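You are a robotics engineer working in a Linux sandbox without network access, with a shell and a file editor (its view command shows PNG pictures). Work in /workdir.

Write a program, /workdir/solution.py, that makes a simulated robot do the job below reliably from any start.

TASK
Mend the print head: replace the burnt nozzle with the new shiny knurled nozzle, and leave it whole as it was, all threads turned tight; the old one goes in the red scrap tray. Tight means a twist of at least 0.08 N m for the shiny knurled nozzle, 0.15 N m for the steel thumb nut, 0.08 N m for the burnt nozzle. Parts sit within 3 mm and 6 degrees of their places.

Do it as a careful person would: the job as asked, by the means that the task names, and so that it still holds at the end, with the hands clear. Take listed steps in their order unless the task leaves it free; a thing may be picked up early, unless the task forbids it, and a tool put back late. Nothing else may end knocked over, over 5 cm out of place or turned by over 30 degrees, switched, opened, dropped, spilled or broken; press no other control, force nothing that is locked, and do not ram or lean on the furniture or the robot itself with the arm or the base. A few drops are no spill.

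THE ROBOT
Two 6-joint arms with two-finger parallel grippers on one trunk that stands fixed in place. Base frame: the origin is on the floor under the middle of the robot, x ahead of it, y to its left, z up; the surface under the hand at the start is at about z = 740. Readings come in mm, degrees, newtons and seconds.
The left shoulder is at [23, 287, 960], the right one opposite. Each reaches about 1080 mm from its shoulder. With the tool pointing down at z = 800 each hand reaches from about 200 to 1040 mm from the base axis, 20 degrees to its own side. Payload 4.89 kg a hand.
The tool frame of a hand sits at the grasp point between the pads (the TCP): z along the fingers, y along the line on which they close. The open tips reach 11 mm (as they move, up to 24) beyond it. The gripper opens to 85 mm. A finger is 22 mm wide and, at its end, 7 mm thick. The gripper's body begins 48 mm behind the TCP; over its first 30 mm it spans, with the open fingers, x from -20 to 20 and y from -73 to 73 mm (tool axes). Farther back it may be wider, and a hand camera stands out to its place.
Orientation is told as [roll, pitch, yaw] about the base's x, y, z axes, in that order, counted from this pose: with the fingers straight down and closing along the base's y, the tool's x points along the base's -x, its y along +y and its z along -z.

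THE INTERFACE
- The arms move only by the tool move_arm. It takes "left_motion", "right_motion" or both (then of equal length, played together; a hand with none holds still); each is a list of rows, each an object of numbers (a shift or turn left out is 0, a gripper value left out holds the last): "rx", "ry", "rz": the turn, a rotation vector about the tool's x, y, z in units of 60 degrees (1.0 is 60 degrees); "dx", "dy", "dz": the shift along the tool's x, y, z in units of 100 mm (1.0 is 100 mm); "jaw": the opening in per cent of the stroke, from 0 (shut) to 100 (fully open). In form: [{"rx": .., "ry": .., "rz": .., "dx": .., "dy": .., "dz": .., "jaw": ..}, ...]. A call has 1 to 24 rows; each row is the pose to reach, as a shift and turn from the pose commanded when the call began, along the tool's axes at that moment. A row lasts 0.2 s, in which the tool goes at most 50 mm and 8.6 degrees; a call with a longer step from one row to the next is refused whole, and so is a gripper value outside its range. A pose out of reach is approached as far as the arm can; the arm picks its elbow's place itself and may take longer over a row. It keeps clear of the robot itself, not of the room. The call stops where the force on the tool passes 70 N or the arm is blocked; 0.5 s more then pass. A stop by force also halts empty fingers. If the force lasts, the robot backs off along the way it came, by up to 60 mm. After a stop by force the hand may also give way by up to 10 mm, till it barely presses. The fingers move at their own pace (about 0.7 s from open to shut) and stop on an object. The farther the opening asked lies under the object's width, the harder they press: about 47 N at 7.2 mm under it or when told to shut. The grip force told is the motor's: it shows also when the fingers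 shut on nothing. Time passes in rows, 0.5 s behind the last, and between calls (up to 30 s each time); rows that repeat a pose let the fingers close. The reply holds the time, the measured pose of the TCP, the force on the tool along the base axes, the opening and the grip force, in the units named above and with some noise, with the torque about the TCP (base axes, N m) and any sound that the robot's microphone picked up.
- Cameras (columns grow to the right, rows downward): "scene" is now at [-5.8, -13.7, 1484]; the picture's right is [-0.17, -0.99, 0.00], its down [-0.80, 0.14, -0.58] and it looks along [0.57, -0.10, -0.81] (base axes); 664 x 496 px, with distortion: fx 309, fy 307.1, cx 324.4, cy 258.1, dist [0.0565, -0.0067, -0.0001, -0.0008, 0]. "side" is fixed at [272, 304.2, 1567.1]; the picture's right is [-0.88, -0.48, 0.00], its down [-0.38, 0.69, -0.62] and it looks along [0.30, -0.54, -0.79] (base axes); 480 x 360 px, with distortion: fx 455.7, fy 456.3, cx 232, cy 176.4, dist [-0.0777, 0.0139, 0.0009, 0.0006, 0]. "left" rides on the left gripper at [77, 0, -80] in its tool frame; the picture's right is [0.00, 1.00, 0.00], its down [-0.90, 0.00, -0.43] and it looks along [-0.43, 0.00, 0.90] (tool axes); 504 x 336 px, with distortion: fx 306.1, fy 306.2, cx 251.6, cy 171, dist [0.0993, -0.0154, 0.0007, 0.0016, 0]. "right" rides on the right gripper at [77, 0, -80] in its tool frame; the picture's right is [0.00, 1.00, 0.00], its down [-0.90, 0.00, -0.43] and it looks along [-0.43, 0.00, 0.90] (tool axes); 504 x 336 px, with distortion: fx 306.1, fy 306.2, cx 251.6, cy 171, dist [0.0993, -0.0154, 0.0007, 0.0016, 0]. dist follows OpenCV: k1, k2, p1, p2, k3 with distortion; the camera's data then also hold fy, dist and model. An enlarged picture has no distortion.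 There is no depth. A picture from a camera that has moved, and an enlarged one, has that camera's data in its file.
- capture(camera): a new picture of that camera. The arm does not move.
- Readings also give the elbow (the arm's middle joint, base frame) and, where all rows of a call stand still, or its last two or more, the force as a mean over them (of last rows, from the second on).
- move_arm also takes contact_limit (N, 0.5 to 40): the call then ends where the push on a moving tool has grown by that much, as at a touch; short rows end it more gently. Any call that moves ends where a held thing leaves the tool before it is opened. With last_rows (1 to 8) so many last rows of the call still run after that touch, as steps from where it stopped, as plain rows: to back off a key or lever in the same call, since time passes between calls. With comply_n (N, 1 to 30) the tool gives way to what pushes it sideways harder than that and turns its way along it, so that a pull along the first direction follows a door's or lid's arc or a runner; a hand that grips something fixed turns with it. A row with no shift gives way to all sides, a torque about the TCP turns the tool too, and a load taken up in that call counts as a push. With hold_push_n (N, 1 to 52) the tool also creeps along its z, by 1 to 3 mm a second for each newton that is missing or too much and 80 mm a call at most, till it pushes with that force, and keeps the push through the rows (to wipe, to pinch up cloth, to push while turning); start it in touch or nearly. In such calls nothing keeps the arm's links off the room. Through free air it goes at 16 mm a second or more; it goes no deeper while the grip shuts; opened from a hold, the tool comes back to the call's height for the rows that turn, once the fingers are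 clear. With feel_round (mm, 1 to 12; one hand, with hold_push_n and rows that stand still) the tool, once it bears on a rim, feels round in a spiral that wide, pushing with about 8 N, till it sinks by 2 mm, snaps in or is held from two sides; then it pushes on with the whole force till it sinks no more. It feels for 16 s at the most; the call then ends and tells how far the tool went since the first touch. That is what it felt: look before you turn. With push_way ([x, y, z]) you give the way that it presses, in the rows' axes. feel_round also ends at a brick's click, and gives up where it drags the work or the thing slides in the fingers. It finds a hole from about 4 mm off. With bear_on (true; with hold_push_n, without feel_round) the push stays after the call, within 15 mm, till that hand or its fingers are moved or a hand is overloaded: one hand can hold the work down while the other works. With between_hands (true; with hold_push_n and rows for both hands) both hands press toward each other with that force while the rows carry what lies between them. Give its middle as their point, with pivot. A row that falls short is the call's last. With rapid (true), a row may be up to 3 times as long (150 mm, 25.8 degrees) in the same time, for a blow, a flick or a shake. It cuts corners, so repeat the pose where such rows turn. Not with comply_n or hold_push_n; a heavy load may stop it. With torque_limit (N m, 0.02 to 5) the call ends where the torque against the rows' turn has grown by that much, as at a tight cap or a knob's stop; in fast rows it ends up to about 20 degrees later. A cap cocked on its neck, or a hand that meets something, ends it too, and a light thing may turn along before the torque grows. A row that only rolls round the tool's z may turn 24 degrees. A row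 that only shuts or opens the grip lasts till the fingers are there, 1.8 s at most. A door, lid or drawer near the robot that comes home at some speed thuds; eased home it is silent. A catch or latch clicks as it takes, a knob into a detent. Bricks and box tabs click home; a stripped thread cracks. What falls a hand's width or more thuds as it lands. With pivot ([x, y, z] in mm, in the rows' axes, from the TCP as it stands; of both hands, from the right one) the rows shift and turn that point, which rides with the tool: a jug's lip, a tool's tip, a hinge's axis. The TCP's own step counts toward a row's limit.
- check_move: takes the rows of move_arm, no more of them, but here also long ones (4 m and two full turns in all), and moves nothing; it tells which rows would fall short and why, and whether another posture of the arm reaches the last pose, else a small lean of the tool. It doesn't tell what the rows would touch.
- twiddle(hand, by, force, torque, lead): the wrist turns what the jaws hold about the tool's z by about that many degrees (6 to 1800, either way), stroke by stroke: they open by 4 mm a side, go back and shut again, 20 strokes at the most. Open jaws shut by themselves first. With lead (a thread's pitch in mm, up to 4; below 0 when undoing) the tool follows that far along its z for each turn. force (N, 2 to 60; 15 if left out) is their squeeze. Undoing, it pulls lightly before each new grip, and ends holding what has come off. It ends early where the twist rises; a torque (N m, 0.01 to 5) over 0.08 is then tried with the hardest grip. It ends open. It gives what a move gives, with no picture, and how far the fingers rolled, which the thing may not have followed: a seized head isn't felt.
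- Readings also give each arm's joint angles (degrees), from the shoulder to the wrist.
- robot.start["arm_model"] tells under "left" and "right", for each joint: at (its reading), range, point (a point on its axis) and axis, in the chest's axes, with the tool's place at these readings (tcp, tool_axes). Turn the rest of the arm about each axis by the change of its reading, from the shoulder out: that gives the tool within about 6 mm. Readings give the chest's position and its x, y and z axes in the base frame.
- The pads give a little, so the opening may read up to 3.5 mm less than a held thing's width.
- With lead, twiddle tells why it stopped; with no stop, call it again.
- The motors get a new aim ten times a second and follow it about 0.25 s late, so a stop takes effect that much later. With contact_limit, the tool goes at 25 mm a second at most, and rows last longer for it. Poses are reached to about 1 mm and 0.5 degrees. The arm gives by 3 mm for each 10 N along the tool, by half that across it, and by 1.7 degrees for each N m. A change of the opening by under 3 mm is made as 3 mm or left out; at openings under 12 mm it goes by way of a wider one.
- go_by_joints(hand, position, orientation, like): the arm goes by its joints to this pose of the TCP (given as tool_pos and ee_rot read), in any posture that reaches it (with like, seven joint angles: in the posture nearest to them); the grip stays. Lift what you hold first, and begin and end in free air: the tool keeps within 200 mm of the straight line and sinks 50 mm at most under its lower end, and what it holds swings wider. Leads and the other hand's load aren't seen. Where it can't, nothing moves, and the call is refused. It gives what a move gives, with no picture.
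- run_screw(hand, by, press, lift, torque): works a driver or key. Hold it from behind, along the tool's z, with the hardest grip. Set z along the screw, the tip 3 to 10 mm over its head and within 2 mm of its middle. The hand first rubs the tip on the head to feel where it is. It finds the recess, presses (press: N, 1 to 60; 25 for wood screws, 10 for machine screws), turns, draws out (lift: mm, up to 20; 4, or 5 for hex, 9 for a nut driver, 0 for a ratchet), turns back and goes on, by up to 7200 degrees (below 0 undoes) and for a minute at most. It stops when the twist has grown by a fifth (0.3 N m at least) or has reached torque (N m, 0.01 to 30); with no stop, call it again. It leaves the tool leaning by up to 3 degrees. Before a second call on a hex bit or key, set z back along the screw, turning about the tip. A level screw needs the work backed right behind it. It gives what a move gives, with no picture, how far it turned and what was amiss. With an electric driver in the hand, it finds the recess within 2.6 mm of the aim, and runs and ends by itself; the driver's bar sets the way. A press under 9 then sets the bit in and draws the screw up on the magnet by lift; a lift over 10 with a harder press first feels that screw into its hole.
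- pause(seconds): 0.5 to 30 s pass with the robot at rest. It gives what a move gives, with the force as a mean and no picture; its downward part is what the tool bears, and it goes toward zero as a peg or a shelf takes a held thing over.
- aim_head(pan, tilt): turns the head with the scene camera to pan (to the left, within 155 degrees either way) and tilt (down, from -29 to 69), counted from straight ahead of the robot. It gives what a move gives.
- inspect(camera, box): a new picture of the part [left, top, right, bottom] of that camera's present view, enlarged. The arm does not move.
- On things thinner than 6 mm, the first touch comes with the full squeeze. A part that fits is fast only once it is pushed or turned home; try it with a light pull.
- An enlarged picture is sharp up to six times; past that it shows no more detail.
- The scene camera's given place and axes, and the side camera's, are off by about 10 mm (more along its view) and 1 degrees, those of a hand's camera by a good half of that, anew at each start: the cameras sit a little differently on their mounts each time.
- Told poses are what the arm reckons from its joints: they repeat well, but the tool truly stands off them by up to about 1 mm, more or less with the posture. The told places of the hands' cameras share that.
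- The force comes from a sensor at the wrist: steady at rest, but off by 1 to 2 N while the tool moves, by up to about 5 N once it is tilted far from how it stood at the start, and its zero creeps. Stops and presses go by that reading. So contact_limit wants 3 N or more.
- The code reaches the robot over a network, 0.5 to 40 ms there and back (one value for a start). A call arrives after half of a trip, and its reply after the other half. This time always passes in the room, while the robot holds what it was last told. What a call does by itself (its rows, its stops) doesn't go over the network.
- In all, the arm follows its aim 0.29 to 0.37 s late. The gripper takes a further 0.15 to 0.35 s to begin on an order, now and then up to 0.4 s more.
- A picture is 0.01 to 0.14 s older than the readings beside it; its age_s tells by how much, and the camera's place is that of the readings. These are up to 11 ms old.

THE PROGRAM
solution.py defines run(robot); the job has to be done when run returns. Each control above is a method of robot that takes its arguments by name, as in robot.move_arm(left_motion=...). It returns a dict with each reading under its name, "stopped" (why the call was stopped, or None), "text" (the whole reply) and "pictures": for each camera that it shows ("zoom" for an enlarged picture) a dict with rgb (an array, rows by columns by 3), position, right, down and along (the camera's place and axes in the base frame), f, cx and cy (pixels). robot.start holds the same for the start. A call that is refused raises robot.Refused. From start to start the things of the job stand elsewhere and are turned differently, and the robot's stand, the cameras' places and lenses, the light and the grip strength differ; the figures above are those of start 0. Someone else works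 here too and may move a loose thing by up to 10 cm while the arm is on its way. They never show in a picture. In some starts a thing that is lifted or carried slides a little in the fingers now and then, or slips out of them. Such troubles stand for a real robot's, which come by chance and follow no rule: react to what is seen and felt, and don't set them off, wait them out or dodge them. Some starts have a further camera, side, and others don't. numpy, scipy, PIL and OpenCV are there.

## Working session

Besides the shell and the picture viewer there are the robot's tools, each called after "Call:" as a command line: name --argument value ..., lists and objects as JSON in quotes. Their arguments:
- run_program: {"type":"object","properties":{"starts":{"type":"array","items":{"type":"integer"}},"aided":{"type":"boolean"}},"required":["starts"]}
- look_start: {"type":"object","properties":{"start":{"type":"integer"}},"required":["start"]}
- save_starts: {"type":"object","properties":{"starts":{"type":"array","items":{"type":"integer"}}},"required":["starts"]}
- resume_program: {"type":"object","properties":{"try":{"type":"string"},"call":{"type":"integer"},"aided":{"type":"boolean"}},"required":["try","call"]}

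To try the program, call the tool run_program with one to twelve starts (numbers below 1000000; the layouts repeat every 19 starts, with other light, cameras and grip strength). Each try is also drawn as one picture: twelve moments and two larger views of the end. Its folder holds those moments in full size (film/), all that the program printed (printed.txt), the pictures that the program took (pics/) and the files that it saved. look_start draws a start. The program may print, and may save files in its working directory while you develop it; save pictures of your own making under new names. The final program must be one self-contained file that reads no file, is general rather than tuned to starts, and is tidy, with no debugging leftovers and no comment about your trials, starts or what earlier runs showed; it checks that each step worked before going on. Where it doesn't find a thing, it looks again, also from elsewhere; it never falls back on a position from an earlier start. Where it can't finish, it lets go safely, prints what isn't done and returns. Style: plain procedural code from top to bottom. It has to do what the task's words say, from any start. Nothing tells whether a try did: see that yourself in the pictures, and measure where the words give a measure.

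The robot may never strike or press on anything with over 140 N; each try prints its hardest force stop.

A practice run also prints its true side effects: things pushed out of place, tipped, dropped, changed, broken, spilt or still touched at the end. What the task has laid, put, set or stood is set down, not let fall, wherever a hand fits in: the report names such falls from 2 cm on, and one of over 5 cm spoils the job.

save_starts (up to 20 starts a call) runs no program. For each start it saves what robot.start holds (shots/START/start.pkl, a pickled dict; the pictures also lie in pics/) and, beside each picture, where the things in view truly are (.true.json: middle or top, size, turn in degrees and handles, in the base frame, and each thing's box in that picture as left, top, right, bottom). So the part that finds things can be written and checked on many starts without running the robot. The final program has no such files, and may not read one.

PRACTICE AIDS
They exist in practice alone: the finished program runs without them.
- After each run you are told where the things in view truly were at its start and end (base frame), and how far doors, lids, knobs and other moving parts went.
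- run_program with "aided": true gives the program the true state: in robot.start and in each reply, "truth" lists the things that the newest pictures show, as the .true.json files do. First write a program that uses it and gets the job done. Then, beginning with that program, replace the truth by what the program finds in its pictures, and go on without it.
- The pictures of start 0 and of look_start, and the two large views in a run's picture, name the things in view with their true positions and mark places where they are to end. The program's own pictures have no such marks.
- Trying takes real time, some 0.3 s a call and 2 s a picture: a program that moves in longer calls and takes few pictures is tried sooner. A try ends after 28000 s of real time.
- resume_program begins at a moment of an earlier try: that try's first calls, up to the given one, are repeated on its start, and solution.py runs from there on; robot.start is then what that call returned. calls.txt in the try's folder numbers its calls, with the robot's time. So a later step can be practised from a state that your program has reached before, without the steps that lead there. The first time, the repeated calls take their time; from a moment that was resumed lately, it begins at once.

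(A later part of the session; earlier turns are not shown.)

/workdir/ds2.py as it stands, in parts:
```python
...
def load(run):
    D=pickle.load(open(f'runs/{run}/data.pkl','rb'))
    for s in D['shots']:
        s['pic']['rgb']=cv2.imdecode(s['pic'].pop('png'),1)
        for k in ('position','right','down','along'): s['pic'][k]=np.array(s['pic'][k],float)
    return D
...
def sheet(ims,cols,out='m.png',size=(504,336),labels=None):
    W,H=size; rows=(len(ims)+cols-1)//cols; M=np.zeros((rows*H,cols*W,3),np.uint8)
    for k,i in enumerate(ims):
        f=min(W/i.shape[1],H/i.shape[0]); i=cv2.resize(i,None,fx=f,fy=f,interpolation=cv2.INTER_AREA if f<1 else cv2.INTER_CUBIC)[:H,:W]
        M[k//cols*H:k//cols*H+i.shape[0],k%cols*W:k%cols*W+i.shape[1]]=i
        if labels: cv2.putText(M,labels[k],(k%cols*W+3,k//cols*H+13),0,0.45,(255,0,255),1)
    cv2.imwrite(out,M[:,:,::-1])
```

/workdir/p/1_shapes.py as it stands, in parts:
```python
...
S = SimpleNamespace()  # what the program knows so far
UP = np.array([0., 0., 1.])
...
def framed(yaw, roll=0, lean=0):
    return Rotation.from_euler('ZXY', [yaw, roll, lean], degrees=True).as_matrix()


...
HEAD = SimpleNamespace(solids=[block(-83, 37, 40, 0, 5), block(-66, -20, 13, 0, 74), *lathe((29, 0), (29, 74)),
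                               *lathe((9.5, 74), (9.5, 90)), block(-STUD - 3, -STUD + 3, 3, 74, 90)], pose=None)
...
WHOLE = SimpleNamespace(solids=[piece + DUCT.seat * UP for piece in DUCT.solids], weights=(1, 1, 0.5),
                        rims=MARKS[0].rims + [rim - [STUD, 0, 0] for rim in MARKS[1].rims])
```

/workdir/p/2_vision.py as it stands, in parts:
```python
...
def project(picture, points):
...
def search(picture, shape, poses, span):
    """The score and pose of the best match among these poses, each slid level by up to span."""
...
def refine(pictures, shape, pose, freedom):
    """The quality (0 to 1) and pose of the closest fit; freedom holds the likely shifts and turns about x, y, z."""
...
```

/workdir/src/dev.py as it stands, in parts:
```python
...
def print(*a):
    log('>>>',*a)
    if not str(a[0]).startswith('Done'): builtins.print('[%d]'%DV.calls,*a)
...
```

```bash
    around = labels[(labels > 0) & (apart(cells(), centre) < 150)]
    if not around.size:
        raise Trouble('no bare table is in sight')
    S.bare, S.colours = labels == np.bincount(around).argmax(), median_of(colours)
    if S.first_bare is None:
        S.first_bare, S.table_tone = S.bare, np.nanmedian(S.colours[S.bare], 0)
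    depth = CELL * ndimage.distance_transform_edt(~S.bare)
    islands = ndimage.binary_fill_holes(S.bare)
    S.clutter = np.minimum(30 + 3 * depth, np.where(islands, 75, 270)) * (depth > 2 * CELL)
    for thing in [HEAD, TRAY] + PARTS:
        if thing.pose:
            explain(thing)


def explain(thing):
    """Take a known thing out of the clutter, whose heights are only guessed."""
    place, frame = thing.pose
    covered = np.any([footprint(place + piece @ frame.T) for piece in thing.solids], 0)
    S.clutter[ndimage.distance_transform_edt(~covered) * CELL < 12] = 0


def heights(without):
    """How high things stand on each cell, leaving one thing out."""
    height = S.clutter.copy()
    for thing in [TRAY, HEAD] + PARTS:
        if thing.pose and thing is not without:
            place, frame = thing.pose
            for piece in thing.solids:
                points = place + piece @ frame.T
                height = np.maximum(height, footprint(points) * (points[:, 2].max() - S.table))
            if thing is TRAY:
                height[footprint(place + TRAY.rims[0] @ frame.T)] = 4
    return height


def obstacles(height, place):
    """Points that fill what stands around a place."""
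    tops = (cells() + height[..., None] * UP)[::2, ::2]
    tops = tops[(tops[..., 2] > S.table) & (apart(tops, place) < 190)]
    points = np.vstack([tops - down * UP for down in range(0, 120, 15)])
    return points[points[:, 2] > S.table]


def clearance(points, place, angles, opening):
    """The least gap between the hand at this pose and these points or, behind its fingers, the table."""
    half, frame = opening / 2, framed(*angles)
    boxes = [(-11, 11, half + 8, -24, -5), (-13, 13, half + 15, -5, 4), (-14, 14, half + 22, 4, 13),
             (-20, 20, half + 32, 13, 32), (-20, 20, 67, 32, 82), (-45, 45, 45, 82, 300), (-102, -20, 25, 58, 110)]
    local = (points - place) @ frame
    gap = min((place + block(*box) @ frame.T)[:, 2].min() for box in boxes[3:]) - S.table
    for x0, x1, y, z0, z1 in boxes:
        out = np.abs(local - [(x0 + x1) / 2, 0, (z0 + z1) / 2]) - [(x1 - x0) / 2, y, (z1 - z0) / 2]
        gap = (np.linalg.norm(out.clip(0), axis=1) + out.max(1).clip(None, 0)).min(initial=gap)
    return gap


def free_spot(part, lean):
    """A roomy place on the table near the head, and the yaw at which to set the held part down there."""
    height = heights(part)
    room = CELL * ndimage.distance_transform_edt(height == 0)
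    distance = apart(GRID, 0 * UP)
    options = []
    for yaw in range(0, 360, 30):
        fit = room
        if part is DUCT:
            tab = framed(yaw, 0, lean) @ S.held[1] @ [-STUD, 0, 0]
            fit = np.minimum(room, 8 + ndimage.shift(room, -tab[1::-1] / CELL, order=0))
        outward = GRID @ way(yaw) * (1 if lean > 0 else -1) / distance.clip(1)
        score = fit.clip(0, 50) - 0.05 * distance + 4 * outward - 100 * (distance < 90)
        place = cells().reshape(-1, 3)[score.argmax()]
        hand = place + 10 * UP - framed(yaw, 0, lean) @ S.held[0]
        gap = clearance(obstacles(height, place), hand, (yaw, 0, lean), part.opening)
        options.append((score.max() + min(gap, 15) - 0.02 * abs(wrist_yaw(yaw, place) - S.angles[0]), yaw, place))
    _, yaw, place = max(options, key=lambda option: option[0])
    return place, yaw


E
cat > p/5_find.py <<'E'
# ---------------------------------------------------------------- finding the head

def head_sightings(picture):
    """Places where the picture shows a small blue patch ringed by orange, the nearest to the robot first."""
    red, blue, _ = np.moveaxis(tones(picture, 0.6), 2, 0)
    labels, count = ndimage.label((blue - red > 0.5) & (blue > 0.15))
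    places = []
    for label in range(1, count + 1):
        patch = labels == label
        place = on_level(picture, ndimage.center_of_mass(patch)[::-1], S.table + 100)
        scale = pixels_per_mm(picture, place)
        if scale > 0 and 8 < np.sqrt(patch.sum()) / scale < 40 and apart(place, 0 * UP) < 950:
            ring = ndimage.binary_dilation(patch, iterations=int(6 * scale) + 2) & ~patch
            if np.mean(red[ring] - blue[ring] > 0.7) > 0.1:
                places.append(place)
    return sorted(places, key=lambda place: apart(place, 0 * UP))


def outlooks():
    """Wide pictures of the table, from ever new places."""
    yield wide_picture('scene')
    for place in np.array([(500, 200), (700, 200), (700, -100), (500, -100)], float):
        travel(place, 0, 380)
        yield wide_picture()
    for pan in (25, -25):
        act('aim_head', pan=pan, tilt=50)
        yield wide_picture('scene')


def find_head():
    """Find the head and the way its duct points, from a height that clears all that is on the table."""
    for outlook in outlooks():
        for guess in head_sightings(outlook)[:3]:
            travel(guess, S.angles[0], 340, jaw=85)
            for place in head_sightings(wide_picture()):
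                if apart(place, guess) < 70:
                    picture = close_up(place, 75)
                    poses = [(np.r_[place[:2], S.table], framed(yaw)) for yaw in range(0, 360, 3)]
                    quality, pose = refine([picture], WHOLE, search(picture, WHOLE, poses, 10)[1], [2, 2, 8, 0, 0, 2])
                    if quality > 0.28:
                        HEAD.pose = np.r_[pose[0][:2], S.table], pose[1]
                        return
    raise Trouble('the print head is not in sight')


def calibrate(pictures):
    """Fit the error of the camera's mount and the head's pose to pictures of the circles on the head's top."""
    def mark_poses(unknowns):
        S.mount_error = unknowns[:6]
        HEAD.pose = np.r_[unknowns[6:8], S.table], framed(unknowns[8])
        return [(HEAD.pose[0] + HEAD.pose[1] @ [x, 0, 0], np.eye(3)) for x in (0, -STUD)]

    def solve(unknowns, errors):
        def residue(trial):
            return np.concatenate(errors(mark_poses(trial)) + [trial[:3] / 5, trial[3:6] / 0.6])
        return least_squares(residue, unknowns, loss='cauchy').x

    unknowns = np.r_[S.mount_error, HEAD.pose[0][:2], heading(HEAD.pose[1][:, 0])]
    pairs = [(picture, k) for picture in pictures for k in (0, 1)]
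    top = 97 * UP
    holes = [SimpleNamespace(**dict(vars(mark), rims=[rim - top for rim in mark.rims])) for mark in MARKS]
    poses = mark_poses(unknowns)
    seen = [project(picture, search(picture, holes[k], [(poses[k][0] + top, np.eye(3))], 14)[1][0])
            for picture, k in pairs]
    unknowns = solve(unknowns, lambda poses: [(project(picture, poses[k][0] + top) - pixel) / 2
                                              for (picture, k), pixel in zip(pairs, seen)])
    for span in (1.2, 0.8, 0.6):
        poses = mark_poses(unknowns)
        found = [edges(picture, holes[k], (poses[k][0] + top, np.eye(3)), span) for picture, k in pairs]
        unknowns = solve(unknowns, lambda poses: [misses(picture, (poses[k][0] + top, np.eye(3)), each) * each[3] / 0.15
                                                  for (picture, k), each in zip(pairs, found)])
    poses = mark_poses(unknowns)
    errors = [misses(picture, (poses[k][0] + top, np.eye(3)), each) for (picture, k), each in zip(pairs, found)]
    if np.median(np.abs(np.concatenate(errors))) > 0.2:
        raise Trouble('the pictures of the head do not agree')


def measure_head():
    """Measure the head from eight sides and by a touch on its nut, and map the table around it."""
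    S.mount_error = np.zeros(6)
    find_head()
    pictures = []
    middle = HEAD.pose[0] + HEAD.pose[1] @ [-STUD / 2, 0, 95]
    for turn, side in ((135, 50), (45, -50), (-45, 50), (-135, -50)):
        yaw = middle_yaw(middle) + turn
        travel(middle + side * way(yaw + 90), yaw, 270)
        pictures.append(close_up(middle, 50))
    calibrate(pictures)
    for turn, x in ((-90, 0), (-90, -STUD), (90, -STUD), (90, 0)):
        yaw = heading(HEAD.pose[1][:, 0]) + turn
        travel(HEAD.pose[0] + HEAD.pose[1] @ [x, 0, 0] + 12 * way(yaw), yaw)
        move(np.r_[S.aim[:2], S.table + 150])
        pictures.append(close_up(middle, 45))
    calibrate(pictures)
    nut_top = seat_of(NUT)[0] + (6 + tip_reach(0)) * UP
    travel(nut_top, S.angles[0], jaw=0)
    move(nut_top + 15 * UP)
    if not move(nut_top - 15 * UP, step=1.5, contact_limit=4):
        raise Trouble('the nut was not felt')
    S.table += tcp()[2] - nut_top[2] + 0.2
    calibrate(pictures)
    for part in (NUT, DUCT, SOCK, OLD):
        part.pose = seat_of(part)
    survey(HEAD.pose[0])


# ---------------------------------------------------------------- finding loose things

def seat_of(part):
    place, frame = HEAD.pose
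    return place + frame @ [-STUD if part is NUT else 0, 0, part.seat], frame


def on_seat(part, pose):
    """Whether it stands on its own place on the head, be it loosely."""
    seat = seat_of(part)[0]
    return apart(pose[0], seat) < 3 and -4 < pose[0][2] - seat[2] < 13 and tilt_of(pose[1]) < 15


def bounds(thing, pose):
    """Middle and radius of a ball around it."""
    points = np.vstack(thing.solids)
    middle = (points.min(0) + points.max(0)) / 2
    return pose[0] + pose[1] @ middle, np.linalg.norm(points - middle, axis=1).max()


def examine(thing, place):
    """Look from two sides at a place on the surface under it. Gives the thing's pose if it is there."""
    radius = bounds(thing, (place, np.eye(3)))[1]
    height = max(160, place[2] - S.table + 110, 4 * radius)
    facing = heading(place - HEAD.pose[0]) + (180 if apart(place, HEAD.pose[0]) < 110 else 0)
    yaws = sorted((facing - 45, facing + 45), key=lambda yaw: abs(wrist_yaw(yaw, place) - S.angles[0]))
    travel(place, yaws[0], height, jaw=None if S.held else 85)
    first = close_up(place + 10 * UP, radius + 22)
    matches = []
    for roll, lean, level in thing.rests:
        round_top = thing not in (DUCT, TRAY) and lean % 180 == 0
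        frames = [framed(yaw, roll, lean) for yaw in range(0, 1 if round_top else 180 if thing is TRAY else 360, 8)]
        poses = [(np.r_[(place - bounds(thing, (0, frame))[0])[:2], place[2] + level], frame) for frame in frames]
        score, pose = search(first, thing, poses, 24)
        inside = tones(first)[silhouette(first, thing, pose)]
        if score > 0.2 and np.sum(coloured_like(thing, inside)) > 0.35 * len(inside):
            matches.append((score, pose))
    if not matches:
        return None
    top_score, pose = max(matches, key=lambda match: match[0])
    travel(bounds(thing, pose)[0], yaws[1], height)
    second = close_up(bounds(thing, pose)[0], radius + 15)
    fits = []
    for score, (spot, frame) in matches:
        if score > 0.6 * top_score:
            eyes = camera_of(first)[0], camera_of(second)[0]
            rays = np.c_[spot - eyes[0], eyes[1] - search(second, thing, [(spot, frame)], 12)[1][0]]
            crossing = eyes[0] + rays[:, 0] * np.linalg.lstsq(rays, eyes[1] - eyes[0], rcond=None)[0][0]
            fits.append(refine([first, second], thing, (crossing, frame), [2, 2, 2, 3, 3, 6]))
    quality, pose = max(fits, key=lambda fit: fit[0])
    return pose if quality > 0.3 else None


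def likely_places(thing):
    """Places on the map where a patch of the thing's colour and size stands out, the likeliest first."""
    size = np.sqrt(footprint(HEAD.pose[0] + np.vstack(thing.solids) @ framed(0, *thing.rests[0][:2]).T).sum())
    patch = coloured_like(thing, S.colours) * ~S.bare * 1.
    score = ndimage.gaussian_filter(patch, size / 3) - ndimage.gaussian_filter(patch, size)
    score *= 1 + 2 * ndimage.gaussian_filter(S.first_bare * 1., size / 3)
    score[CELL * ndimage.distance_transform_edt(~S.bare) > 60] = 0
    for other in PARTS:
        if other.pose and other is not thing:
            score[apart(cells(), other.pose[0]) < other.width / 2 + 3] = 0
    peaks = (score == ndimage.maximum_filter(score, int(size) + 6)) & (score > 0.08)
    return cells()[peaks][np.argsort(-score[peaks])]


def places_to_look(thing):
    """Where it was last, then where new surveys of an ever wider part of the table suggest, and on the head."""
    if thing.pose:
        lowest = min((thing.pose[0] + piece @ thing.pose[1].T)[:, 2].min() for piece in thing.solids)
        yield np.r_[bounds(thing, thing.pose)[0][:2], lowest]
    else:
        yield from likely_places(thing)[:2]
    for shift in ((0, 0), (0, -150), (-100, 70), (100, 70)):
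        survey(HEAD.pose[0] + np.r_[shift, 0])
        yield from likely_places(thing)[:4]
        if shift == (0, 0) and thing.pose and thing is not TRAY:
            yield from (HEAD.pose[0] + HEAD.pose[1] @ [x, 0, 80] for x in (0, -30, -STUD))
            yield from (HEAD.pose[0] + HEAD.pose[1] @ [x, y, 5] for x in (-60, 10) for y in (-35, 35))
            if TRAY.pose:
                yield TRAY.pose[0] - 8 * UP


def locate(thing):
    for place in places_to_look(thing):
        pose = examine(thing, place)
        if pose:
            thing.pose = pose
            explain(thing)
            return pose
    raise Trouble(f'the {thing.name} is not in sight')


E
cat > p/6_hands.py <<'E'
# ---------------------------------------------------------------- taking and setting down
# S.part is the part in the hand and S.held its pose in the hand frame; both are None while the hand is empty.

def lowest_point(part, pose):
    return (pose[0] + np.vstack(part.solids) @ pose[1].T)[:, 2].min()


def hold_from_above(part):
    return (part.depth - tip_reach(part.width)) * UP


def hold_between(part, lean, level, after, level_after):
    """Where in the hand a part's origin can lie deepest between the pads, with the tips off the table at two leans."""
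    x, depth = np.meshgrid(np.arange(-8, 8.1, 0.5), np.arange(-2, 8.1, 0.25))
    free = np.ones(x.shape, bool)
    for angle, room in ((np.radians(lean), level - 1), (np.radians(after), level_after + 1)):
        free &= depth * np.cos(angle) + (11 - x * np.sign(angle)) * abs(np.sin(angle)) <= room
    best = np.where(free, np.minimum(depth, 11 - abs(x)) - 0.01 * abs(x), -99).argmax()
    return np.array([x.flat[best], 0, depth.flat[best] - tip_reach(part.width)])


def plan_grip(part):
    """The hand's angles and the part's place in it. Also the lean at which to set the part down for a better grip,
    which is None if this grip will do to put it on the head."""
    place, frame = part.pose
    lying = 45 < tilt_of(frame) < 135
    nozzle = part in (NEW, OLD)
    level = place[2] - lowest_point(part, part.pose)
    if lying:
        skews = (0, -15, 15, -30, 30) if nozzle else (0,)
        yaws = [(heading(frame[:, 2]) + flip + skew, skew) for flip in (0, 180) for skew in skews]
    elif part is DUCT:
        yaws = [(heading(frame[:, 0]) + flip, 0) for flip in (0, 180)]
    else:
        yaws = [(yaw, 0) for yaw in range(0, 360, 20)]
    points = obstacles(heights(part), place)
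    points = points[points[:, 2] > place[2] - level + 3]
    options = []
    for yaw, skew in yaws:
        local = framed(yaw).T @ frame
        pitch = 90 * round(pitch_of(local) / 90)
        if nozzle or pitch == 0:
            leans = [(lean, lean) for lean in (0, -20, 20, -35, 35, 50, 60)]
        else:
            leans = [(60, -30)] * (pitch != -90) + [(-30, 60)] * (pitch != 90)
        for lean, after in leans:
            if part is DUCT and (framed(0, 0, after - lean) @ local)[2, 0] > 0.5:
                continue
            ready = lean == skew == 0 and (pitch == 0 or pitch == -90 and nozzle) and (part is not DUCT or local[0, 0] > 0)
            if ready:
                hold = np.array([4.7, 0, -17.6]) if lying else hold_from_above(part)
            else:
                level_after = place[2] - lowest_point(part, (place, framed(yaw, 0, after - lean) @ local))
                hold = hold_between(part, lean, level, after, level_after)
            angles = (wrist_yaw(yaw, place), 0, lean)
            gap = clearance(points, place - framed(*angles) @ hold, angles, part.opening)
            score = (min(gap, 10) + 5 * ready - 0.06 * abs(lean) - 0.12 * abs(skew)
                     - 0.01 * abs(angles[0] - middle_yaw(place)))
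            options.append((score, angles, hold, skew, None if ready else after))
    return max(options, key=lambda option: option[0])[1:]


def close_on(part, squeeze):
    """Shut the jaws and check that it is the part that lies between them."""
    jaws(squeeze)
    if abs(jaw_width() - part.width) > 3 and not (part is SOCK and jaw_width() > 8):
        raise Trouble(f'the jaws shut to {jaw_width():.0f} mm, not on the {part.name}')


def now_holding(part, held):
    S.part, S.held = part, held


def check_hold():
    """See how the part lies in the hand. Tells whether that is still about as it was."""
    part, (place, frame) = S.part, S.held
    if jaw_width() < 6:
        raise Trouble(f'the {part.name} has slipped out')
    middle, radius = bounds(part, S.held)
    picture = in_hand_frame(close_up(tcp() + hand_frame() @ middle, radius + 4))
    squash = np.diag([1, min(1, jaw_width() / part.width), 1])
    quality, pose = refine([picture], part, (place, squash @ frame), [1.5, 0.5, 1, 1, 3, 3 if part is DUCT else 1])
    turns = [turned([0, 0, yaw]) @ turned([0, pitch, 0]) for pitch in range(-30, 31, 6)
             for yaw in (range(-9, 10, 3) if part is DUCT else [0])]
    start = search(picture, part, [(place, squash @ turn @ frame) for turn in turns], 7)[1]
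    other_quality, other = refine([picture], part, start, [2, 0.5, 2, 2, 4, 3])
    if other_quality > quality + 0.06:
        quality, pose = other_quality, other
    if quality > 0.25:
        S.held = pose[0], Rotation.from_matrix(pose[1]).as_matrix()
    return quality > 0.25 and np.linalg.norm(pose[0] - place) < 3 and tilt_of(frame.T @ S.held[1]) < 7


def reach_for_seated(part, z):
    """Bring the open jaws around a part that stands on its seat with its origin at height z."""
    place = np.r_[seat_of(part)[0][:2], z] - hold_from_above(part)
    yaw = heading(part.pose[1][:, 0]) if part is DUCT else middle_yaw(place)
    travel(place, yaw, jaw=part.opening)
    move(place + 20 * UP)
    if move(place, step=4, contact_limit=8):
        raise Trouble(f'the fingers did not pass around the {part.name}')


def pull_off(part):
    """Unscrew or pull a part from its seat and lift it clear."""
    reach_for_seated(part, part.pose[0][2])
    if part.tight and not any('come off' in twist(by=-1800, force=20, lead=-1) for _ in range(6)):
        raise Trouble(f'the {part.name} has not come off its thread')
    close_on(part, 0)
    now_holding(part, (hold_from_above(part), np.eye(3)))
    move(np.r_[S.aim[:2], seat_of(part)[0][2] + part.rise + 5 - S.held[0][2]], step=4)


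def pick_up(part):
    """Take a loose part. Gives the lean at which to set it down for a better grip, or None if there is no need."""
    angles, hold, skew, after = plan_grip(part)
    frame = framed(*angles)
    back = (bounds(part, part.pose)[1] if part is not DUCT else 20) + 16
    above = part.pose[0] - frame @ hold + back * frame[:, 2]
    travel(above, angles[0], lean=angles[2], jaw=part.opening)
    move(above)
    middle, radius = bounds(part, part.pose)
    picture = close_up(middle, radius + 6)
    quality, pose = refine([picture], part, part.pose, [1, 1, 0, 0, 0, 2])
    if quality < 0.2:
        raise Trouble(f'the {part.name} is no longer where it was')
    part.pose = pose
    move(pose[0] - frame @ hold + back * frame[:, 2])
    if move(pose[0] - frame @ hold, step=4, contact_limit=6) and np.linalg.norm(tcp() + frame @ hold - pose[0]) > 2:
        raise Trouble(f'the fingers did not pass around the {part.name}')
    hold = (pose[0] - tcp()) @ frame * [1, 0, 1]
    close_on(part, part.squeeze)
    now_holding(part, (hold, frame.T @ framed(skew) @ pose[1]))
    move(S.aim + 10 * UP, step=5)
    move(S.aim + 25 * frame[:, 2])
    return after


def release():
    """Open the jaws from the part and draw them back along the fingers."""
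    part, frame = S.part, hand_frame()
    part.pose = tcp() + frame @ S.held[0], frame @ S.held[1]
    jaws(part.opening + 3)
    now_holding(None, None)
    move(S.aim + 30 * frame[:, 2])


def set_down(place, yaw, lean):
    """Lower the held part till it touches the surface at this place, and let go of it."""
    part, frame = S.part, framed(yaw, 0, lean)
    travel(place - frame @ S.held[0], yaw, lean=lean)
    landing = place[2] - lowest_point(part, (frame @ S.held[0], frame @ S.held[1]))
    move(np.r_[S.aim[:2], landing + 14])
    if not move(np.r_[S.aim[:2], landing - 14], step=1.5, contact_limit=4):
        raise Trouble(f'the {part.name} was not felt to land')
    release()


def set_aside(lean=0):
    set_down(*free_spot(S.part, lean), lean)


def topple_duct():
    """Push a duct that lies on its side over onto its foot."""
    place, frame = DUCT.pose
    push = way(heading(-frame[:, 2]))
    start = place - 24 * push + (10 + tip_reach(0)) * UP
    travel(start, heading(push) + 90, jaw=0)
    move(start + 20 * UP)
    if not move(start, step=3, contact_limit=6):
        move(start + 30 * push, step=3, contact_limit=6)


def take(part):
    """Get hold of a part where it was last seen. Gives the lean for setting it down for a better grip, or None."""
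    while part is DUCT and abs(part.pose[1][2, 1]) > 0.7:
        topple_duct()
        locate(part)
        break
    if on_seat(part, part.pose):
        return pull_off(part)
    return pick_up(part)


E
cat > p/7_job.py <<'E'
# ---------------------------------------------------------------- the steps of the job

def on_head(pose):
    return pose[0][2] > S.table + 50


def take_off(part, again):
    """Take a part off the head and set it on the table."""
    if not again or on_head(locate(part)):
        set_aside(take(part) or 0)
        if on_head(locate(part)):
            raise Trouble(f'the {part.name} is still on the head')


def in_tray(pose):
    place, frame = TRAY.pose
    return (np.abs((pose[0] - place) @ frame) < [38, 33, 20]).all()


def scrap(part, again):
    """Put a part in the scrap tray."""
    if again:
        locate(part)
    locate(TRAY)
    if in_tray(part.pose):
        return
    lean = take(part) or 0
    floor = locate(TRAY)[0] - 8 * UP
    points = obstacles(heights(part), floor)
    yaw = max(range(0, 360, 15), key=lambda yaw: min(15, clearance(
        points, floor + 15 * UP - framed(yaw, 0, lean) @ S.held[0], (yaw, 0, lean), part.opening))
        - 0.02 * abs(wrist_yaw(yaw, floor) - S.angles[0]))
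    set_down(floor, yaw, lean)
    if not in_tray(locate(part)):
        raise Trouble(f'the {part.name} is not in the tray')


def fetch(part):
    """Take a part in a grip that will do to put it on the head, turning or moving it on the table as needed."""
    for _ in range(4):
        lean = take(part)
        if lean is None:
            return
        set_aside(lean)
        locate(part)
    raise Trouble(f'no good grip on the {part.name} was found')


def lower_onto_seat(part):
    """Line the held part up over its seat and lower it till it rests there."""
    seat, seat_frame = seat_of(part)
    lean = 90 * round(-pitch_of(S.held[1]) / 90)
    yaw = 60 if lean else heading(seat_frame[:, 0]) if part is DUCT else middle_yaw(seat)
    hover = seat + (part.rise + 8) * UP
    travel(hover - framed(yaw, 0, lean) @ S.held[0], yaw, lean=lean)
    move(hover - hand_frame() @ S.held[0])
    if not check_hold():
        raise Trouble(f'the {part.name} has slid in the fingers')
    angles = S.angles * [1, 0, 0] + [0, 0, -pitch_of(S.held[1]) if part in (NEW, DUCT) else 0]
    if part is DUCT:
        angles[0] = near(yaw - heading(S.held[1][:, 0]), angles[0])
    home = seat - framed(*angles) @ S.held[0]
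    move(home + (part.rise + 4) * UP, angles)
    move(home - 3 * UP, step=2, contact_limit=15 if part is SOCK else 5)
    if tcp()[2] - home[2] > part.loose and part.tight:
        act('move_arm', left_motion=[{}] * 3, hold_push_n=8, feel_round=4, push_way=(-UP @ hand_frame() @ TOOL).tolist())
        take_bearings()
    if tcp()[2] - home[2] > part.loose:
        raise Trouble(f'the {part.name} does not go onto its seat')
    release()


def tighten(part):
    """Screw a part down, then prove its twist with the wrist's sensor."""
    reach_for_seated(part, part.pose[0][2])
    if not any(twist(by=1800, force=15, lead=1, torque=1.5 * part.tight) for _ in range(5)):
        raise Trouble(f'the {part.name} does not draw tight')
    move(seat_of(part)[0] - hold_from_above(part), (S.angles[0], 0, 0), step=2)
    close_on(part, 0)
    slack, twists = S.now['left_moment'][2], [0]
    while max(twists) < 1.5 * part.tight and len(twists) < 9:
        move(S.aim, S.angles - [3, 0, 0])
        twists.append(S.now['left_moment'][2] - slack)
    jaws(part.opening)
    if max(twists) < 1.2 * part.tight:
        raise Trouble(f'the {part.name} bore only {max(twists):.2f} N m')


def press_sock():
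    """Press the sock home with the finger tips on either side of the nozzle's tip."""
    home = seat_of(SOCK)[0] + (13.3 + tip_reach(10)) * UP
    travel(home, S.angles[0], jaw=10)
    move(np.r_[home[:2], SOCK.pose[0][2] + 13.3 + tip_reach(10) + 6])
    move(home - 15 * UP, step=1, contact_limit=38)
    if 'snap' not in S.now['text']:
        act('move_arm', left_motion=[{}] * 8, hold_push_n=50)
        take_bearings()


def at_home(part, pose):
    seat, frame = seat_of(part)
    askew = abs(near(heading(pose[1][:, 0]) - heading(frame[:, 0]), 0)) if part is DUCT else 0
    return apart(pose[0], seat) < 2 and abs(pose[0][2] - seat[2]) < 1.6 and tilt_of(pose[1]) < 5 and askew < 3


def put_on(part, again):
    """Put a part on the head and make it fast."""
    if not at_home(part, locate(part)):
        fetch(part)
        lower_onto_seat(part)
    if part.tight:
        tighten(part)
    if part is SOCK:
        press_sock()
    if not at_home(part, locate(part)):
        raise Trouble(f'the {part.name} does not sit home')


def let_go():
    """Set down whatever is in the hand, and rise clear with open jaws."""
    for _ in range(3):
        try:
            if S.part and jaw_width() > 6:
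                travel(S.aim, S.angles[0], lean=S.angles[2])
                check_hold()
                upright = -pitch_of(S.held[1])
                set_aside(np.clip(near(4 * upright, 0) / 4, -30, 45) if S.part in (NEW, OLD) else np.clip(upright, -30, 60))
            now_holding(None, None)
            jaws(min(jaw_width() + 10, 85))
            return travel(S.aim, S.angles[0])
        except (Trouble, S.robot.Refused) as trouble:
            print(f'While letting go: {trouble}.')


def park_right_arm():
    frame = Rotation.from_euler('xyz', S.now['right_ee_rot'], degrees=True).as_matrix() @ TOOL
    shift = (np.array([400., -560., 1100.]) - S.now['right_tool_pos']) @ frame / 100
    act('move_arm', right_motion=[dict(zip(('dx', 'dy', 'dz'), (shift * i / 20).tolist())) for i in range(1, 21)])


def run(robot):
    vars(S).update(robot=robot, now=robot.start, table=740., mount_error=np.zeros(6), first_bare=None,
                   part=None, held=None, aim=np.zeros(3), angles=np.zeros(3))
    for thing in PARTS + [TRAY, HEAD]:
        thing.pose = None
    take_bearings()
    S.camera = in_hand_frame(wide_picture())
    park_right_arm()
    steps = [('find and measure the head', lambda part, again: measure_head(), None),
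             ('take off the thumb nut', take_off, NUT),
             ('take off the cooling duct', take_off, DUCT),
             ('take off the silicone sock', take_off, SOCK),
             ('put the burnt nozzle in the scrap tray', scrap, OLD),
             ('screw in the new nozzle', put_on, NEW),
             ('press on the silicone sock', put_on, SOCK),
             ('put on the cooling duct', put_on, DUCT),
             ('screw on the thumb nut', put_on, NUT),
             ('see that the burnt nozzle lies in the scrap tray', lambda part, again: scrap(part, True), OLD)]
    failures = 0
    while steps and failures < 6:
        words, step, part = steps[0]
        try:
            step(part, failures > 0)
        except (Trouble, robot.Refused) as trouble:
            print(f'Could not {words}: {trouble}.')
            failures += 1
            let_go()
        else:
            print(f'Done: {words}.')
            steps, failures = steps[1:], 0
    let_go()
    move(np.r_[S.aim[:2], S.table + 300])
    if steps:
        print('Not done: ' + '; '.join(words for words, _, _ in steps) + '.')
E
cat > src/dev.py <<'E'


# ================================================================= dev harness
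import pickle, traceback, time as _time, builtins
np.set_printoptions(precision=2,suppress=True,linewidth=170)
DV=SimpleNamespace(calls=0,truth={},shots=[],log=open('log.txt','w'),maps=[],notes=[],ctx=[],inject={})
def log(*a): builtins.print('[%d %.0f]'%(DV.calls,S.now['time_s']),*a,file=DV.log,flush=True)
def print(*a):
    log('>>>',*a)
    if not str(a[0]).startswith('Done'): builtins.print('[%d]'%DV.calls,*a)
TNAME={'thumb nut':'steel thumb nut','cooling duct':'cooling duct','silicone sock':'silicone sock','burnt nozzle':'burnt nozzle','new nozzle':'shiny knurled nozzle','scrap tray':'scrap tray'}
def truth_err(thing,pose):
    t=DV.truth.get(TNAME.get(getattr(thing,'name',''),''))
    if not t or pose is None: return ''
    return 'err %s truetilt %s'%(bounds(thing,pose)[0]-t['centre'],t['tilt'])
_act=act
def act(control,**a):
    DV.calls+=1
    if DV.calls>2500: raise RuntimeError('too many calls')
    r=_act(control,**a)
    for t in r.get('truth') or []: DV.truth[t['name']]=t
    if control in('capture','inspect'):
        pic=r['pictures']['zoom' if control=='inspect' else a['camera']]
        p={k:v for k,v in pic.items() if k!='rgb'}; p['png']=cv2.imencode('.png',pic['rgb'])[1]
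        DV.shots.append(dict(tag=' '.join(DV.ctx[-2:]),pic=p,tcp=tcp(),R=hand_frame(),w=jaw_width(),truth=dict(DV.truth),call=DV.calls,err=S.mount_error.copy(),held=S.held,head=HEAD.pose,fits=[]))
    else:
        ex=[l for l in r['text'].split('\n') if not l.startswith(('left_','right_','chest','head pan','time_s','left joints','right joints'))]
        if ex: log('   ',control,' | '.join(ex).replace('the force on the tool changed by as much as was asked; the commanded pose now lies on the row\'s line, as far along as the tool got','touch')[:300],'F',S.now['left_contact_force'],'M',S.now['left_moment'][2],'w',jaw_width(),'z',tcp()[2])
    return r
def wrap(name,show=None,before=None):
    f=globals()[name]
    def g(*a,**k):
        DV.ctx.append(name+(':'+a[0].name if a and hasattr(a[0],'name') else ''))
        if before: before(*a,**k)
        try: r=f(*a,**k)
        finally: tag=DV.ctx.pop()
        if show: log(tag,show(r,*a,**k))
        return r
    globals()[name]=g
def P(pose): return None if pose is None else '%s tilt %.1f az %.0f yaw %.1f'%(pose[0]-(HEAD.pose[0] if HEAD.pose else 0),tilt_of(pose[1]),heading(pose[1][:,2]),heading(pose[1][:,0]))
def H(pose): return '%s pitch %.1f roll %.1f yaw %.1f'%(pose[0],pitch_of(pose[1]),np.degrees(np.arcsin(pose[1][1,2])),heading(pose[1][:,0]))
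_refine=refine
def refine(pictures,shape,pose,freedom):
    q,r=_refine(pictures,shape,pose,freedom)
    DV.notes.append('%.2f'%q); DV.shots[-1]['fits'].append((getattr(shape,'name','whole'),q,r))
    return q,r
def notes():
    n=' '.join(DV.notes); DV.notes.clear(); return 'q['+n+']'
def held_truth():
    t=DV.truth.get(TNAME[S.part.name])
    return '' if not t else 'err %s truetilt %s'%(bounds(S.part,S.held)[0]-(t['centre']-tcp())@hand_frame(),t['tilt'])
wrap('find_head',lambda r:(P(HEAD.pose),HEAD.pose[0],notes()))
wrap('calibrate',lambda r,p:(S.mount_error,HEAD.pose[0],round(heading(HEAD.pose[1][:,0]),2)))
wrap('examine',lambda r,t,p:'%s -> %s %s %s'%((p-HEAD.pose[0]).round(),P(r),notes(),truth_err(t,r)))
def keep_map(r,c):
    DV.maps.append(dict(call=DV.calls,bare=np.packbits(S.bare),colours=S.colours.astype(np.float16),clutter=S.clutter.astype(np.uint16),head=HEAD.pose,tone=S.table_tone,truth=dict(DV.truth))); return S.table_tone
wrap('survey',keep_map)
wrap('likely_places',lambda r,t:((r[:5,:2]-HEAD.pose[0][:2]).round().tolist(),'true',(np.array(DV.truth[TNAME[t.name]]['centre'])-HEAD.pose[0]).round() if TNAME[t.name] in DV.truth else ''))
wrap('free_spot',lambda r,*a:(r[0]-HEAD.pose[0],r[1]))
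wrap('plan_grip',lambda r,*a:(np.array(r[0]),)+r[1:])
wrap('pick_up',lambda r,p:'%s w %.1f %s %s'%(H(S.held),jaw_width(),notes(),held_truth()))
wrap('check_hold',lambda r:'%s %s w %.1f %s %s'%(r,H(S.held),jaw_width(),notes(),held_truth()))
wrap('release',None,lambda:log('release',S.part.name,'low %.1f'%(lowest_point(S.part,(tcp()+hand_frame()@S.held[0],hand_frame()@S.held[1]))-S.table),'at',tcp()+hand_frame()@S.held[0]-seat_of(S.part)[0]))
for n in('pull_off','lower_onto_seat','press_sock','measure_head','set_down'): wrap(n)
wrap('tighten',lambda r,p:'')
_move=move
def move(place,angles=None,*a,**k):
    r=_move(place,angles,*a,**k)
    if DV.ctx and DV.ctx[-1].startswith('tighten') and jaw_width()<24 and angles is not None: log('   proof',S.now['left_moment'][2],jaw_width())
    return r
_run=run
def run(robot):
    DV.truth={t['name']:t for t in robot.start.get('truth') or []}; DV.truth0=dict(DV.truth)
    try: _run(robot)
    except Exception: traceback.print_exc(); traceback.print_exc(file=DV.log)
    pickle.dump(dict(shots=DV.shots,maps=DV.maps,truth0=DV.truth0),open('data.pkl','wb'))
E
cat > mk.sh <<'E'
#!/bin/sh
# mk.sh [extra files] : build solution.py
cd /workdir; cat p/[1-9]*.py "$@" > solution.py; python3 -m py_compile solution.py && wc -l solution.py
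E
chmod +x mk.sh; ./mk.sh src/dev.py
cat > t14.py <<'E'
from ds2 import *
import json
for s in range(19):
    st=pickle.load(open(f'/workdir/shots/{s}/start.pkl','rb'))
    T={}
    for f in glob.glob(f'/workdir/shots/{s}/**/*.true.json',recursive=True):
        J=json.load(open(f)); J=J if isinstance(J,list) else J.get('things',J)
        for t in J: T[t['name']]=t
    h=np.array(T['silicone sock']['centre'])
    print(s,[[ (p-h)[:2].round().astype(int).tolist() for p in head_sightings(st['pictures'][c])] for c in ('scene','left')])
for run in RUNS+['016_start18','015_start0']:
    D=load(run); h=np.array([t for t in D['truth0'] if t['name']=='silicone sock'][0]['centre'])
    out=[]
    for s in D['shots'][:9]:
        if s['tag'] in('scene','high'):
            pl=head_sightings(s['pic']); out.append([(p-h)[:2].round().astype(int).tolist() for p in pl])
    p=D['shots'][2]['pic']; t=time.time()
    poses=[(np.r_[h[:2],740],framed(y)) for y in range(0,360,3)]; sc,pose=search(p,WHOLE,poses,10); q,pose=refine([p],WHOLE,pose,[2,2,8,0,0,2])
    print(run,out,'%.2f %.2f'%(sc,q),pose[0]-h,round(heading(pose[1][:,0])),'%.1fs'%(time.time()-t))
E
python3 t14.py
```

```text
1168 solution.py
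0 [[], [[-7, -1], [211, -54]]]
1 [[], []]
2 [[], [[0, 12], [223, -32]]]
3 [[], []]
4 [[], [[-4, -2], [167, -150]]]
5 [[], [[-2, 3], [224, -48]]]
6 [[], [[273, -52]]]
7 [[], [[1, 10], [237, -36]]]
8 [[], [[-12, 7]]]
9 [[], [[-10, 15], [213, -37]]]
10 [[], []]
11 [[], [[1, 3]]]
12 [[[213, -62]], [[-8, 3], [166, -150]]]
13 [[], [[216, -42]]]
14 [[], [[-2, 4], [223, -50]]]
15 [[[6, 15]], [[241, -64]]]
16 [[], [[5, 3], [268, -49]]]
17 [[], []]
18 [[], []]
016_start0 [[], [[4, -6]], [[-4, -1], [152, -177], [219, -52]], [[0, 6], [220, -51]], [[8, 2]]] 0.55 0.51 [  3.67  -5.75 -86.82] 90 1.4s
016_start3 [[], [[-4, 3]], [[153, -171], [236, -40]], [[5, 1], [164, -163], [235, -53]], [[0, -1]]] 0.50 0.28 [ -3.94   3.58 -85.85] 89 1.2s
016_start13 [[], [[-1, 3]], [[1, -1], [147, -168], [221, -37]], [[-2, -2], [148, -154], [216, -43]], [[-4, 1]]] 0.62 0.57 [ -1.28   3.48 -89.33] 90 1.2s
016_start14 [[], [[-3, -3]], [[-2, 0], [160, -173], [224, -47]], [[1, 0], [167, -165], [225, -53]], [[1, -4]]] 0.66 0.54 [ -3.53  -0.37 -92.31] 90 1.2s
016_start15 [[[6, 15], [243, -38]], [[4, -1]], [[-2, -2], [159, -180], [239, -53]], [[-2, 4], [165, -164], [231, -55]], [[4, 4]]] 0.51 0.46 [  3.71  -1.92 -85.09] 90 1.2s
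016_start16 [[], [[0, 2]], [[4, 0], [189, -165]], [[3, -4]], [[-2, -2]]] 0.57 0.52 [ -0.74   4.69 -93.11] 90 1.2s
016_start17 [[], [[-5, -11]], [[143, -153], [212, -31]], [[2, 6], [160, -139], [217, -35]], [[8, -6]]] 0.44 0.16 [ -6.41 -13.18 -89.27] 90 1.2s
015_start3 [[], [[-4, 3]], [[153, -171], [236, -41]], [[5, 1], [164, -163], [235, -53]], [[0, -1]]] 0.50 0.30 [ -3.97   3.45 -85.61] 89 1.2s
015_start7 [[], [[-5, -1]], [[0, 5], [162, -159], [234, -34]], [[5, 0]], [[1, -5]]] 0.56 0.39 [ -6.04   2.55 -94.47] 89 1.2s
015_start10 [[], [[0, 1]], [[1, 1], [192, -164], [260, -38]], [[1, -1], [195, -150], [261, -42]], [[0, 0]]] 0.55 0.50 [ -1.17   4.16 -95.28] 91 1.2s
016_start18 [[], [[-10, -1]], [[-1, 8], [188, -166]], [[9, -1]], [[-1, -11]]] 0.31 0.17 [ -7.82   0.8  -93.85] 85 1.2s
015_start0 [[], [[4, -6]], [[-4, -1], [152, -177], [219, -51]], [[0, 6], [220, -51]], [[8, 3]]] 0.55 0.51 [  3.71  -5.71 -86.77] 90 1.2s
```

```bash
cd /workdir; wc -l p/*; cat > t15.py <<'E'
from ds2 import *
import json
ims=[];L=[]
def crop(p,h,r):
    u=project(p,h+10*UP).astype(int); im=np.pad(p['rgb'],((r,r),(r,r),(0,0)))[max(u[1],0):u[1]+2*r,max(u[0],0):u[0]+2*r]
    return cv2.resize(im,(150,150),interpolation=cv2.INTER_NEAREST) if im.size else np.zeros((150,150,3),np.uint8)
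for s in range(19):
    st=pickle.load(open(f'/workdir/shots/{s}/start.pkl','rb'))
    T={}
    for f in glob.glob(f'/workdir/shots/{s}/**/*.true.json',recursive=True):
        J=json.load(open(f)); J=J if isinstance(J,list) else J.get('things',J)
        for t in J: T[t['name']]=t
    h=np.array(T['silicone sock']['centre']); ims.append(crop(st['pictures']['scene'],h,25)); L.append(str(s))
for run in ('016_start3','016_start17','016_start18'):
    D=load(run); h=np.array([t for t in D['truth0'] if t['name']=='silicone sock'][0]['centre'])
    for s in D['shots'][:9]:
        if s['tag']=='high': ims.append(crop(s['pic'],h,50)); L.append(run[4:])
    ims.append(crop(D['shots'][2]['pic'],h,200)); L.append('z')
sheet(ims,10,size=(150,150),labels=L)
E
python3 t15.py
```

```text
  133 p/1_shapes.py
  160 p/2_vision.py
  120 p/3_arm.py
  121 p/4_map.py
  200 p/5_find.py
  184 p/6_hands.py
  174 p/7_job.py
 1092 total
```

View /workdir/m.png

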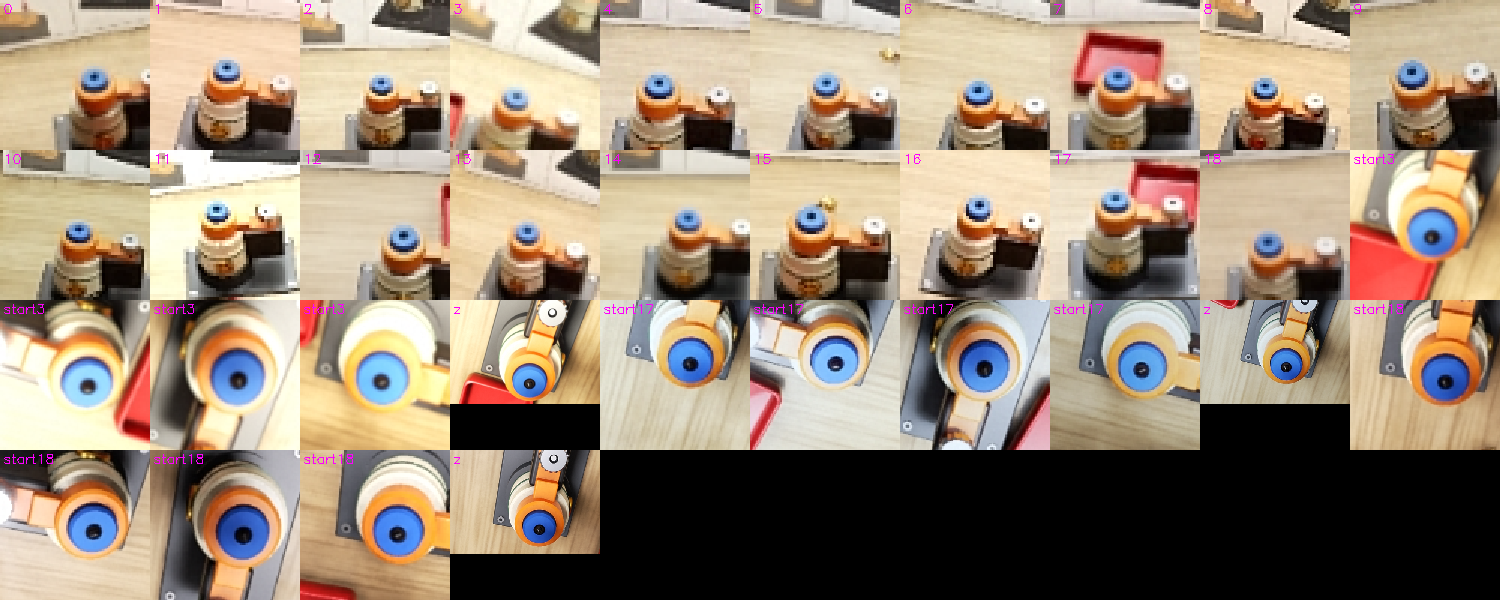

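```bash
cd /workdir; python3 - <<'E'
s=open('p/5_find.py').read()
s=s.replace('''ringed by orange''','''in warm surroundings''')
s=s.replace('''if np.mean(red[ring] - blue[ring] > 0.7) > 0.1:''','''if np.percentile(red[ring] - blue[ring], 80) > 0.15:''')
s=s.replace('''                    quality, pose = refine([picture], WHOLE, search(picture, WHOLE, poses, 10)[1], [2, 2, 8, 0, 0, 2])
                    if quality > 0.28:
                        HEAD.pose = np.r_[pose[0][:2], S.table], pose[1]
''','''                    foot, frame = search(picture, WHOLE, poses, 10)[1]
                    poses = [(foot + z * UP, framed(yaw) @ frame) for yaw in range(-6, 7) for z in range(-20, 21, 5)]
                    score, (foot, frame) = search(picture, WHOLE, poses, 10)
                    if score > 0.36:
                        HEAD.pose = np.r_[foot[:2], S.table], frame
''')
open('p/5_find.py','w').write(s)
s=open('t14.py').read()
s=s.replace("q,pose=refine([p],WHOLE,pose,[2,2,8,0,0,2])","q,pose=search(p,WHOLE,[(pose[0]+z*UP,framed(y)@pose[1]) for y in range(-6,7) for z in range(-20,21,5)],10)").replace("print(run,out,","print(run,[o[:1] for o in out],")
open('t14.py','w').write(s)
E
python3 t14.py
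```

```text
0 [[[-85, -216], [-5, -14], [-28, -265], [6, -203]], [[-7, -1], [211, -54]]]
1 [[[-2, -277], [26, -235]], []]
2 [[[0, -216], [-7, -262]], [[0, 12], [223, -32]]]
3 [[], []]
4 [[[-94, -190], [-12, 15], [-30, -231], [171, -173]], [[-4, -2], [167, -150]]]
5 [[[-9, -1], [21, -240]], [[-2, 3], [224, -48]]]
6 [[[-3, -261], [-18, -5], [158, -185], [236, -40]], [[273, -52]]]
7 [[[-83, -182], [-3, 10], [-25, -220]], [[1, 10], [237, -36]]]
8 [[[-43, -266], [-19, 8], [1, -235]], [[-12, 7]]]
9 [[[-72, -241], [3, 13], [3, -248], [246, -39]], [[-10, 15], [213, -37]]]
10 [[[-4, -1]], []]
11 [[[256, -36]], [[1, 3]]]
12 [[[-13, -24], [-13, -271], [213, -62]], [[-8, 3], [28, -124], [166, -150]]]
13 [[[-8, -2]], [[216, -42]]]
14 [[[-77, -225], [13, -9], [-9, -250]], [[-2, 4], [223, -50]]]
15 [[[6, 15], [-10, -232]], [[241, -64]]]
16 [[[16, 1], [21, -246]], [[5, 3], [268, -49]]]
17 [[[-59, -189], [35, 11]], []]
18 [[[-17, 9], [-28, -230]], []]
016_start0 [[[-6, -13]], [[4, -6]], [[-4, -1]], [[0, 6]], [[8, 2]]] 0.55 0.65 [  3.28  -6.33 -86.  ] 90 2.2s
016_start3 [[], [[-4, 3]], [[-6, 3]], [[5, 1]], [[0, -1]]] 0.50 0.54 [ -2.6   -1.13 -81.  ] 90 2.1s
016_start13 [[[-7, -2]], [[-1, 3]], [[20, -169]], [[-2, -2]], [[-4, 1]]] 0.62 0.62 [ -0.94   0.98 -86.  ] 91 2.1s
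016_start14 [[[-77, -225]], [[-3, -3]], [[-2, 0]], [[1, 0]], [[1, -4]]] 0.66 0.65 [ -2.72  -0.82 -91.  ] 90 2.1s
016_start15 [[[-84, -214]], [[4, -1]], [[-2, -2]], [[-2, 4]], [[4, 4]]] 0.51 0.62 [  3.86  -5.24 -81.  ] 90 2.0s
016_start16 [[[16, 0]], [[0, 2]], [[4, 0]], [[3, -4]], [[-2, -2]]] 0.57 0.61 [ -0.68   3.29 -91.  ] 90 2.0s
016_start17 [[[36, 10]], [[-5, -11]], [[-10, 1]], [[2, 6]], [[8, -6]]] 0.44 0.56 [  -7.52   -1.72 -106.  ] 90 2.0s
015_start3 [[], [[-4, 3]], [[-6, 3]], [[5, 1]], [[0, -1]]] 0.50 0.54 [ -2.53  -1.12 -81.  ] 90 2.0s
015_start7 [[[-4, 9]], [[-5, -1]], [[0, 5]], [[5, 0]], [[1, -5]]] 0.56 0.63 [ -5.7    3.35 -96.  ] 90 2.0s
015_start10 [[[-4, -1]], [[0, 1]], [[1, 1]], [[1, -1]], [[0, 0]]] 0.55 0.64 [ -1.9    4.77 -96.  ] 91 2.0s
016_start18 [[[-17, 9]], [[-10, -1]], [[-1, 8]], [[9, -1]], [[-1, -11]]] 0.31 0.66 [-12.37   0.41 -91.  ] 90 2.1s
015_start0 [[[-6, -13]], [[4, -6]], [[-4, -1]], [[0, 6]], [[8, 3]]] 0.55 0.64 [  3.34  -6.37 -86.  ] 90 2.1s
```

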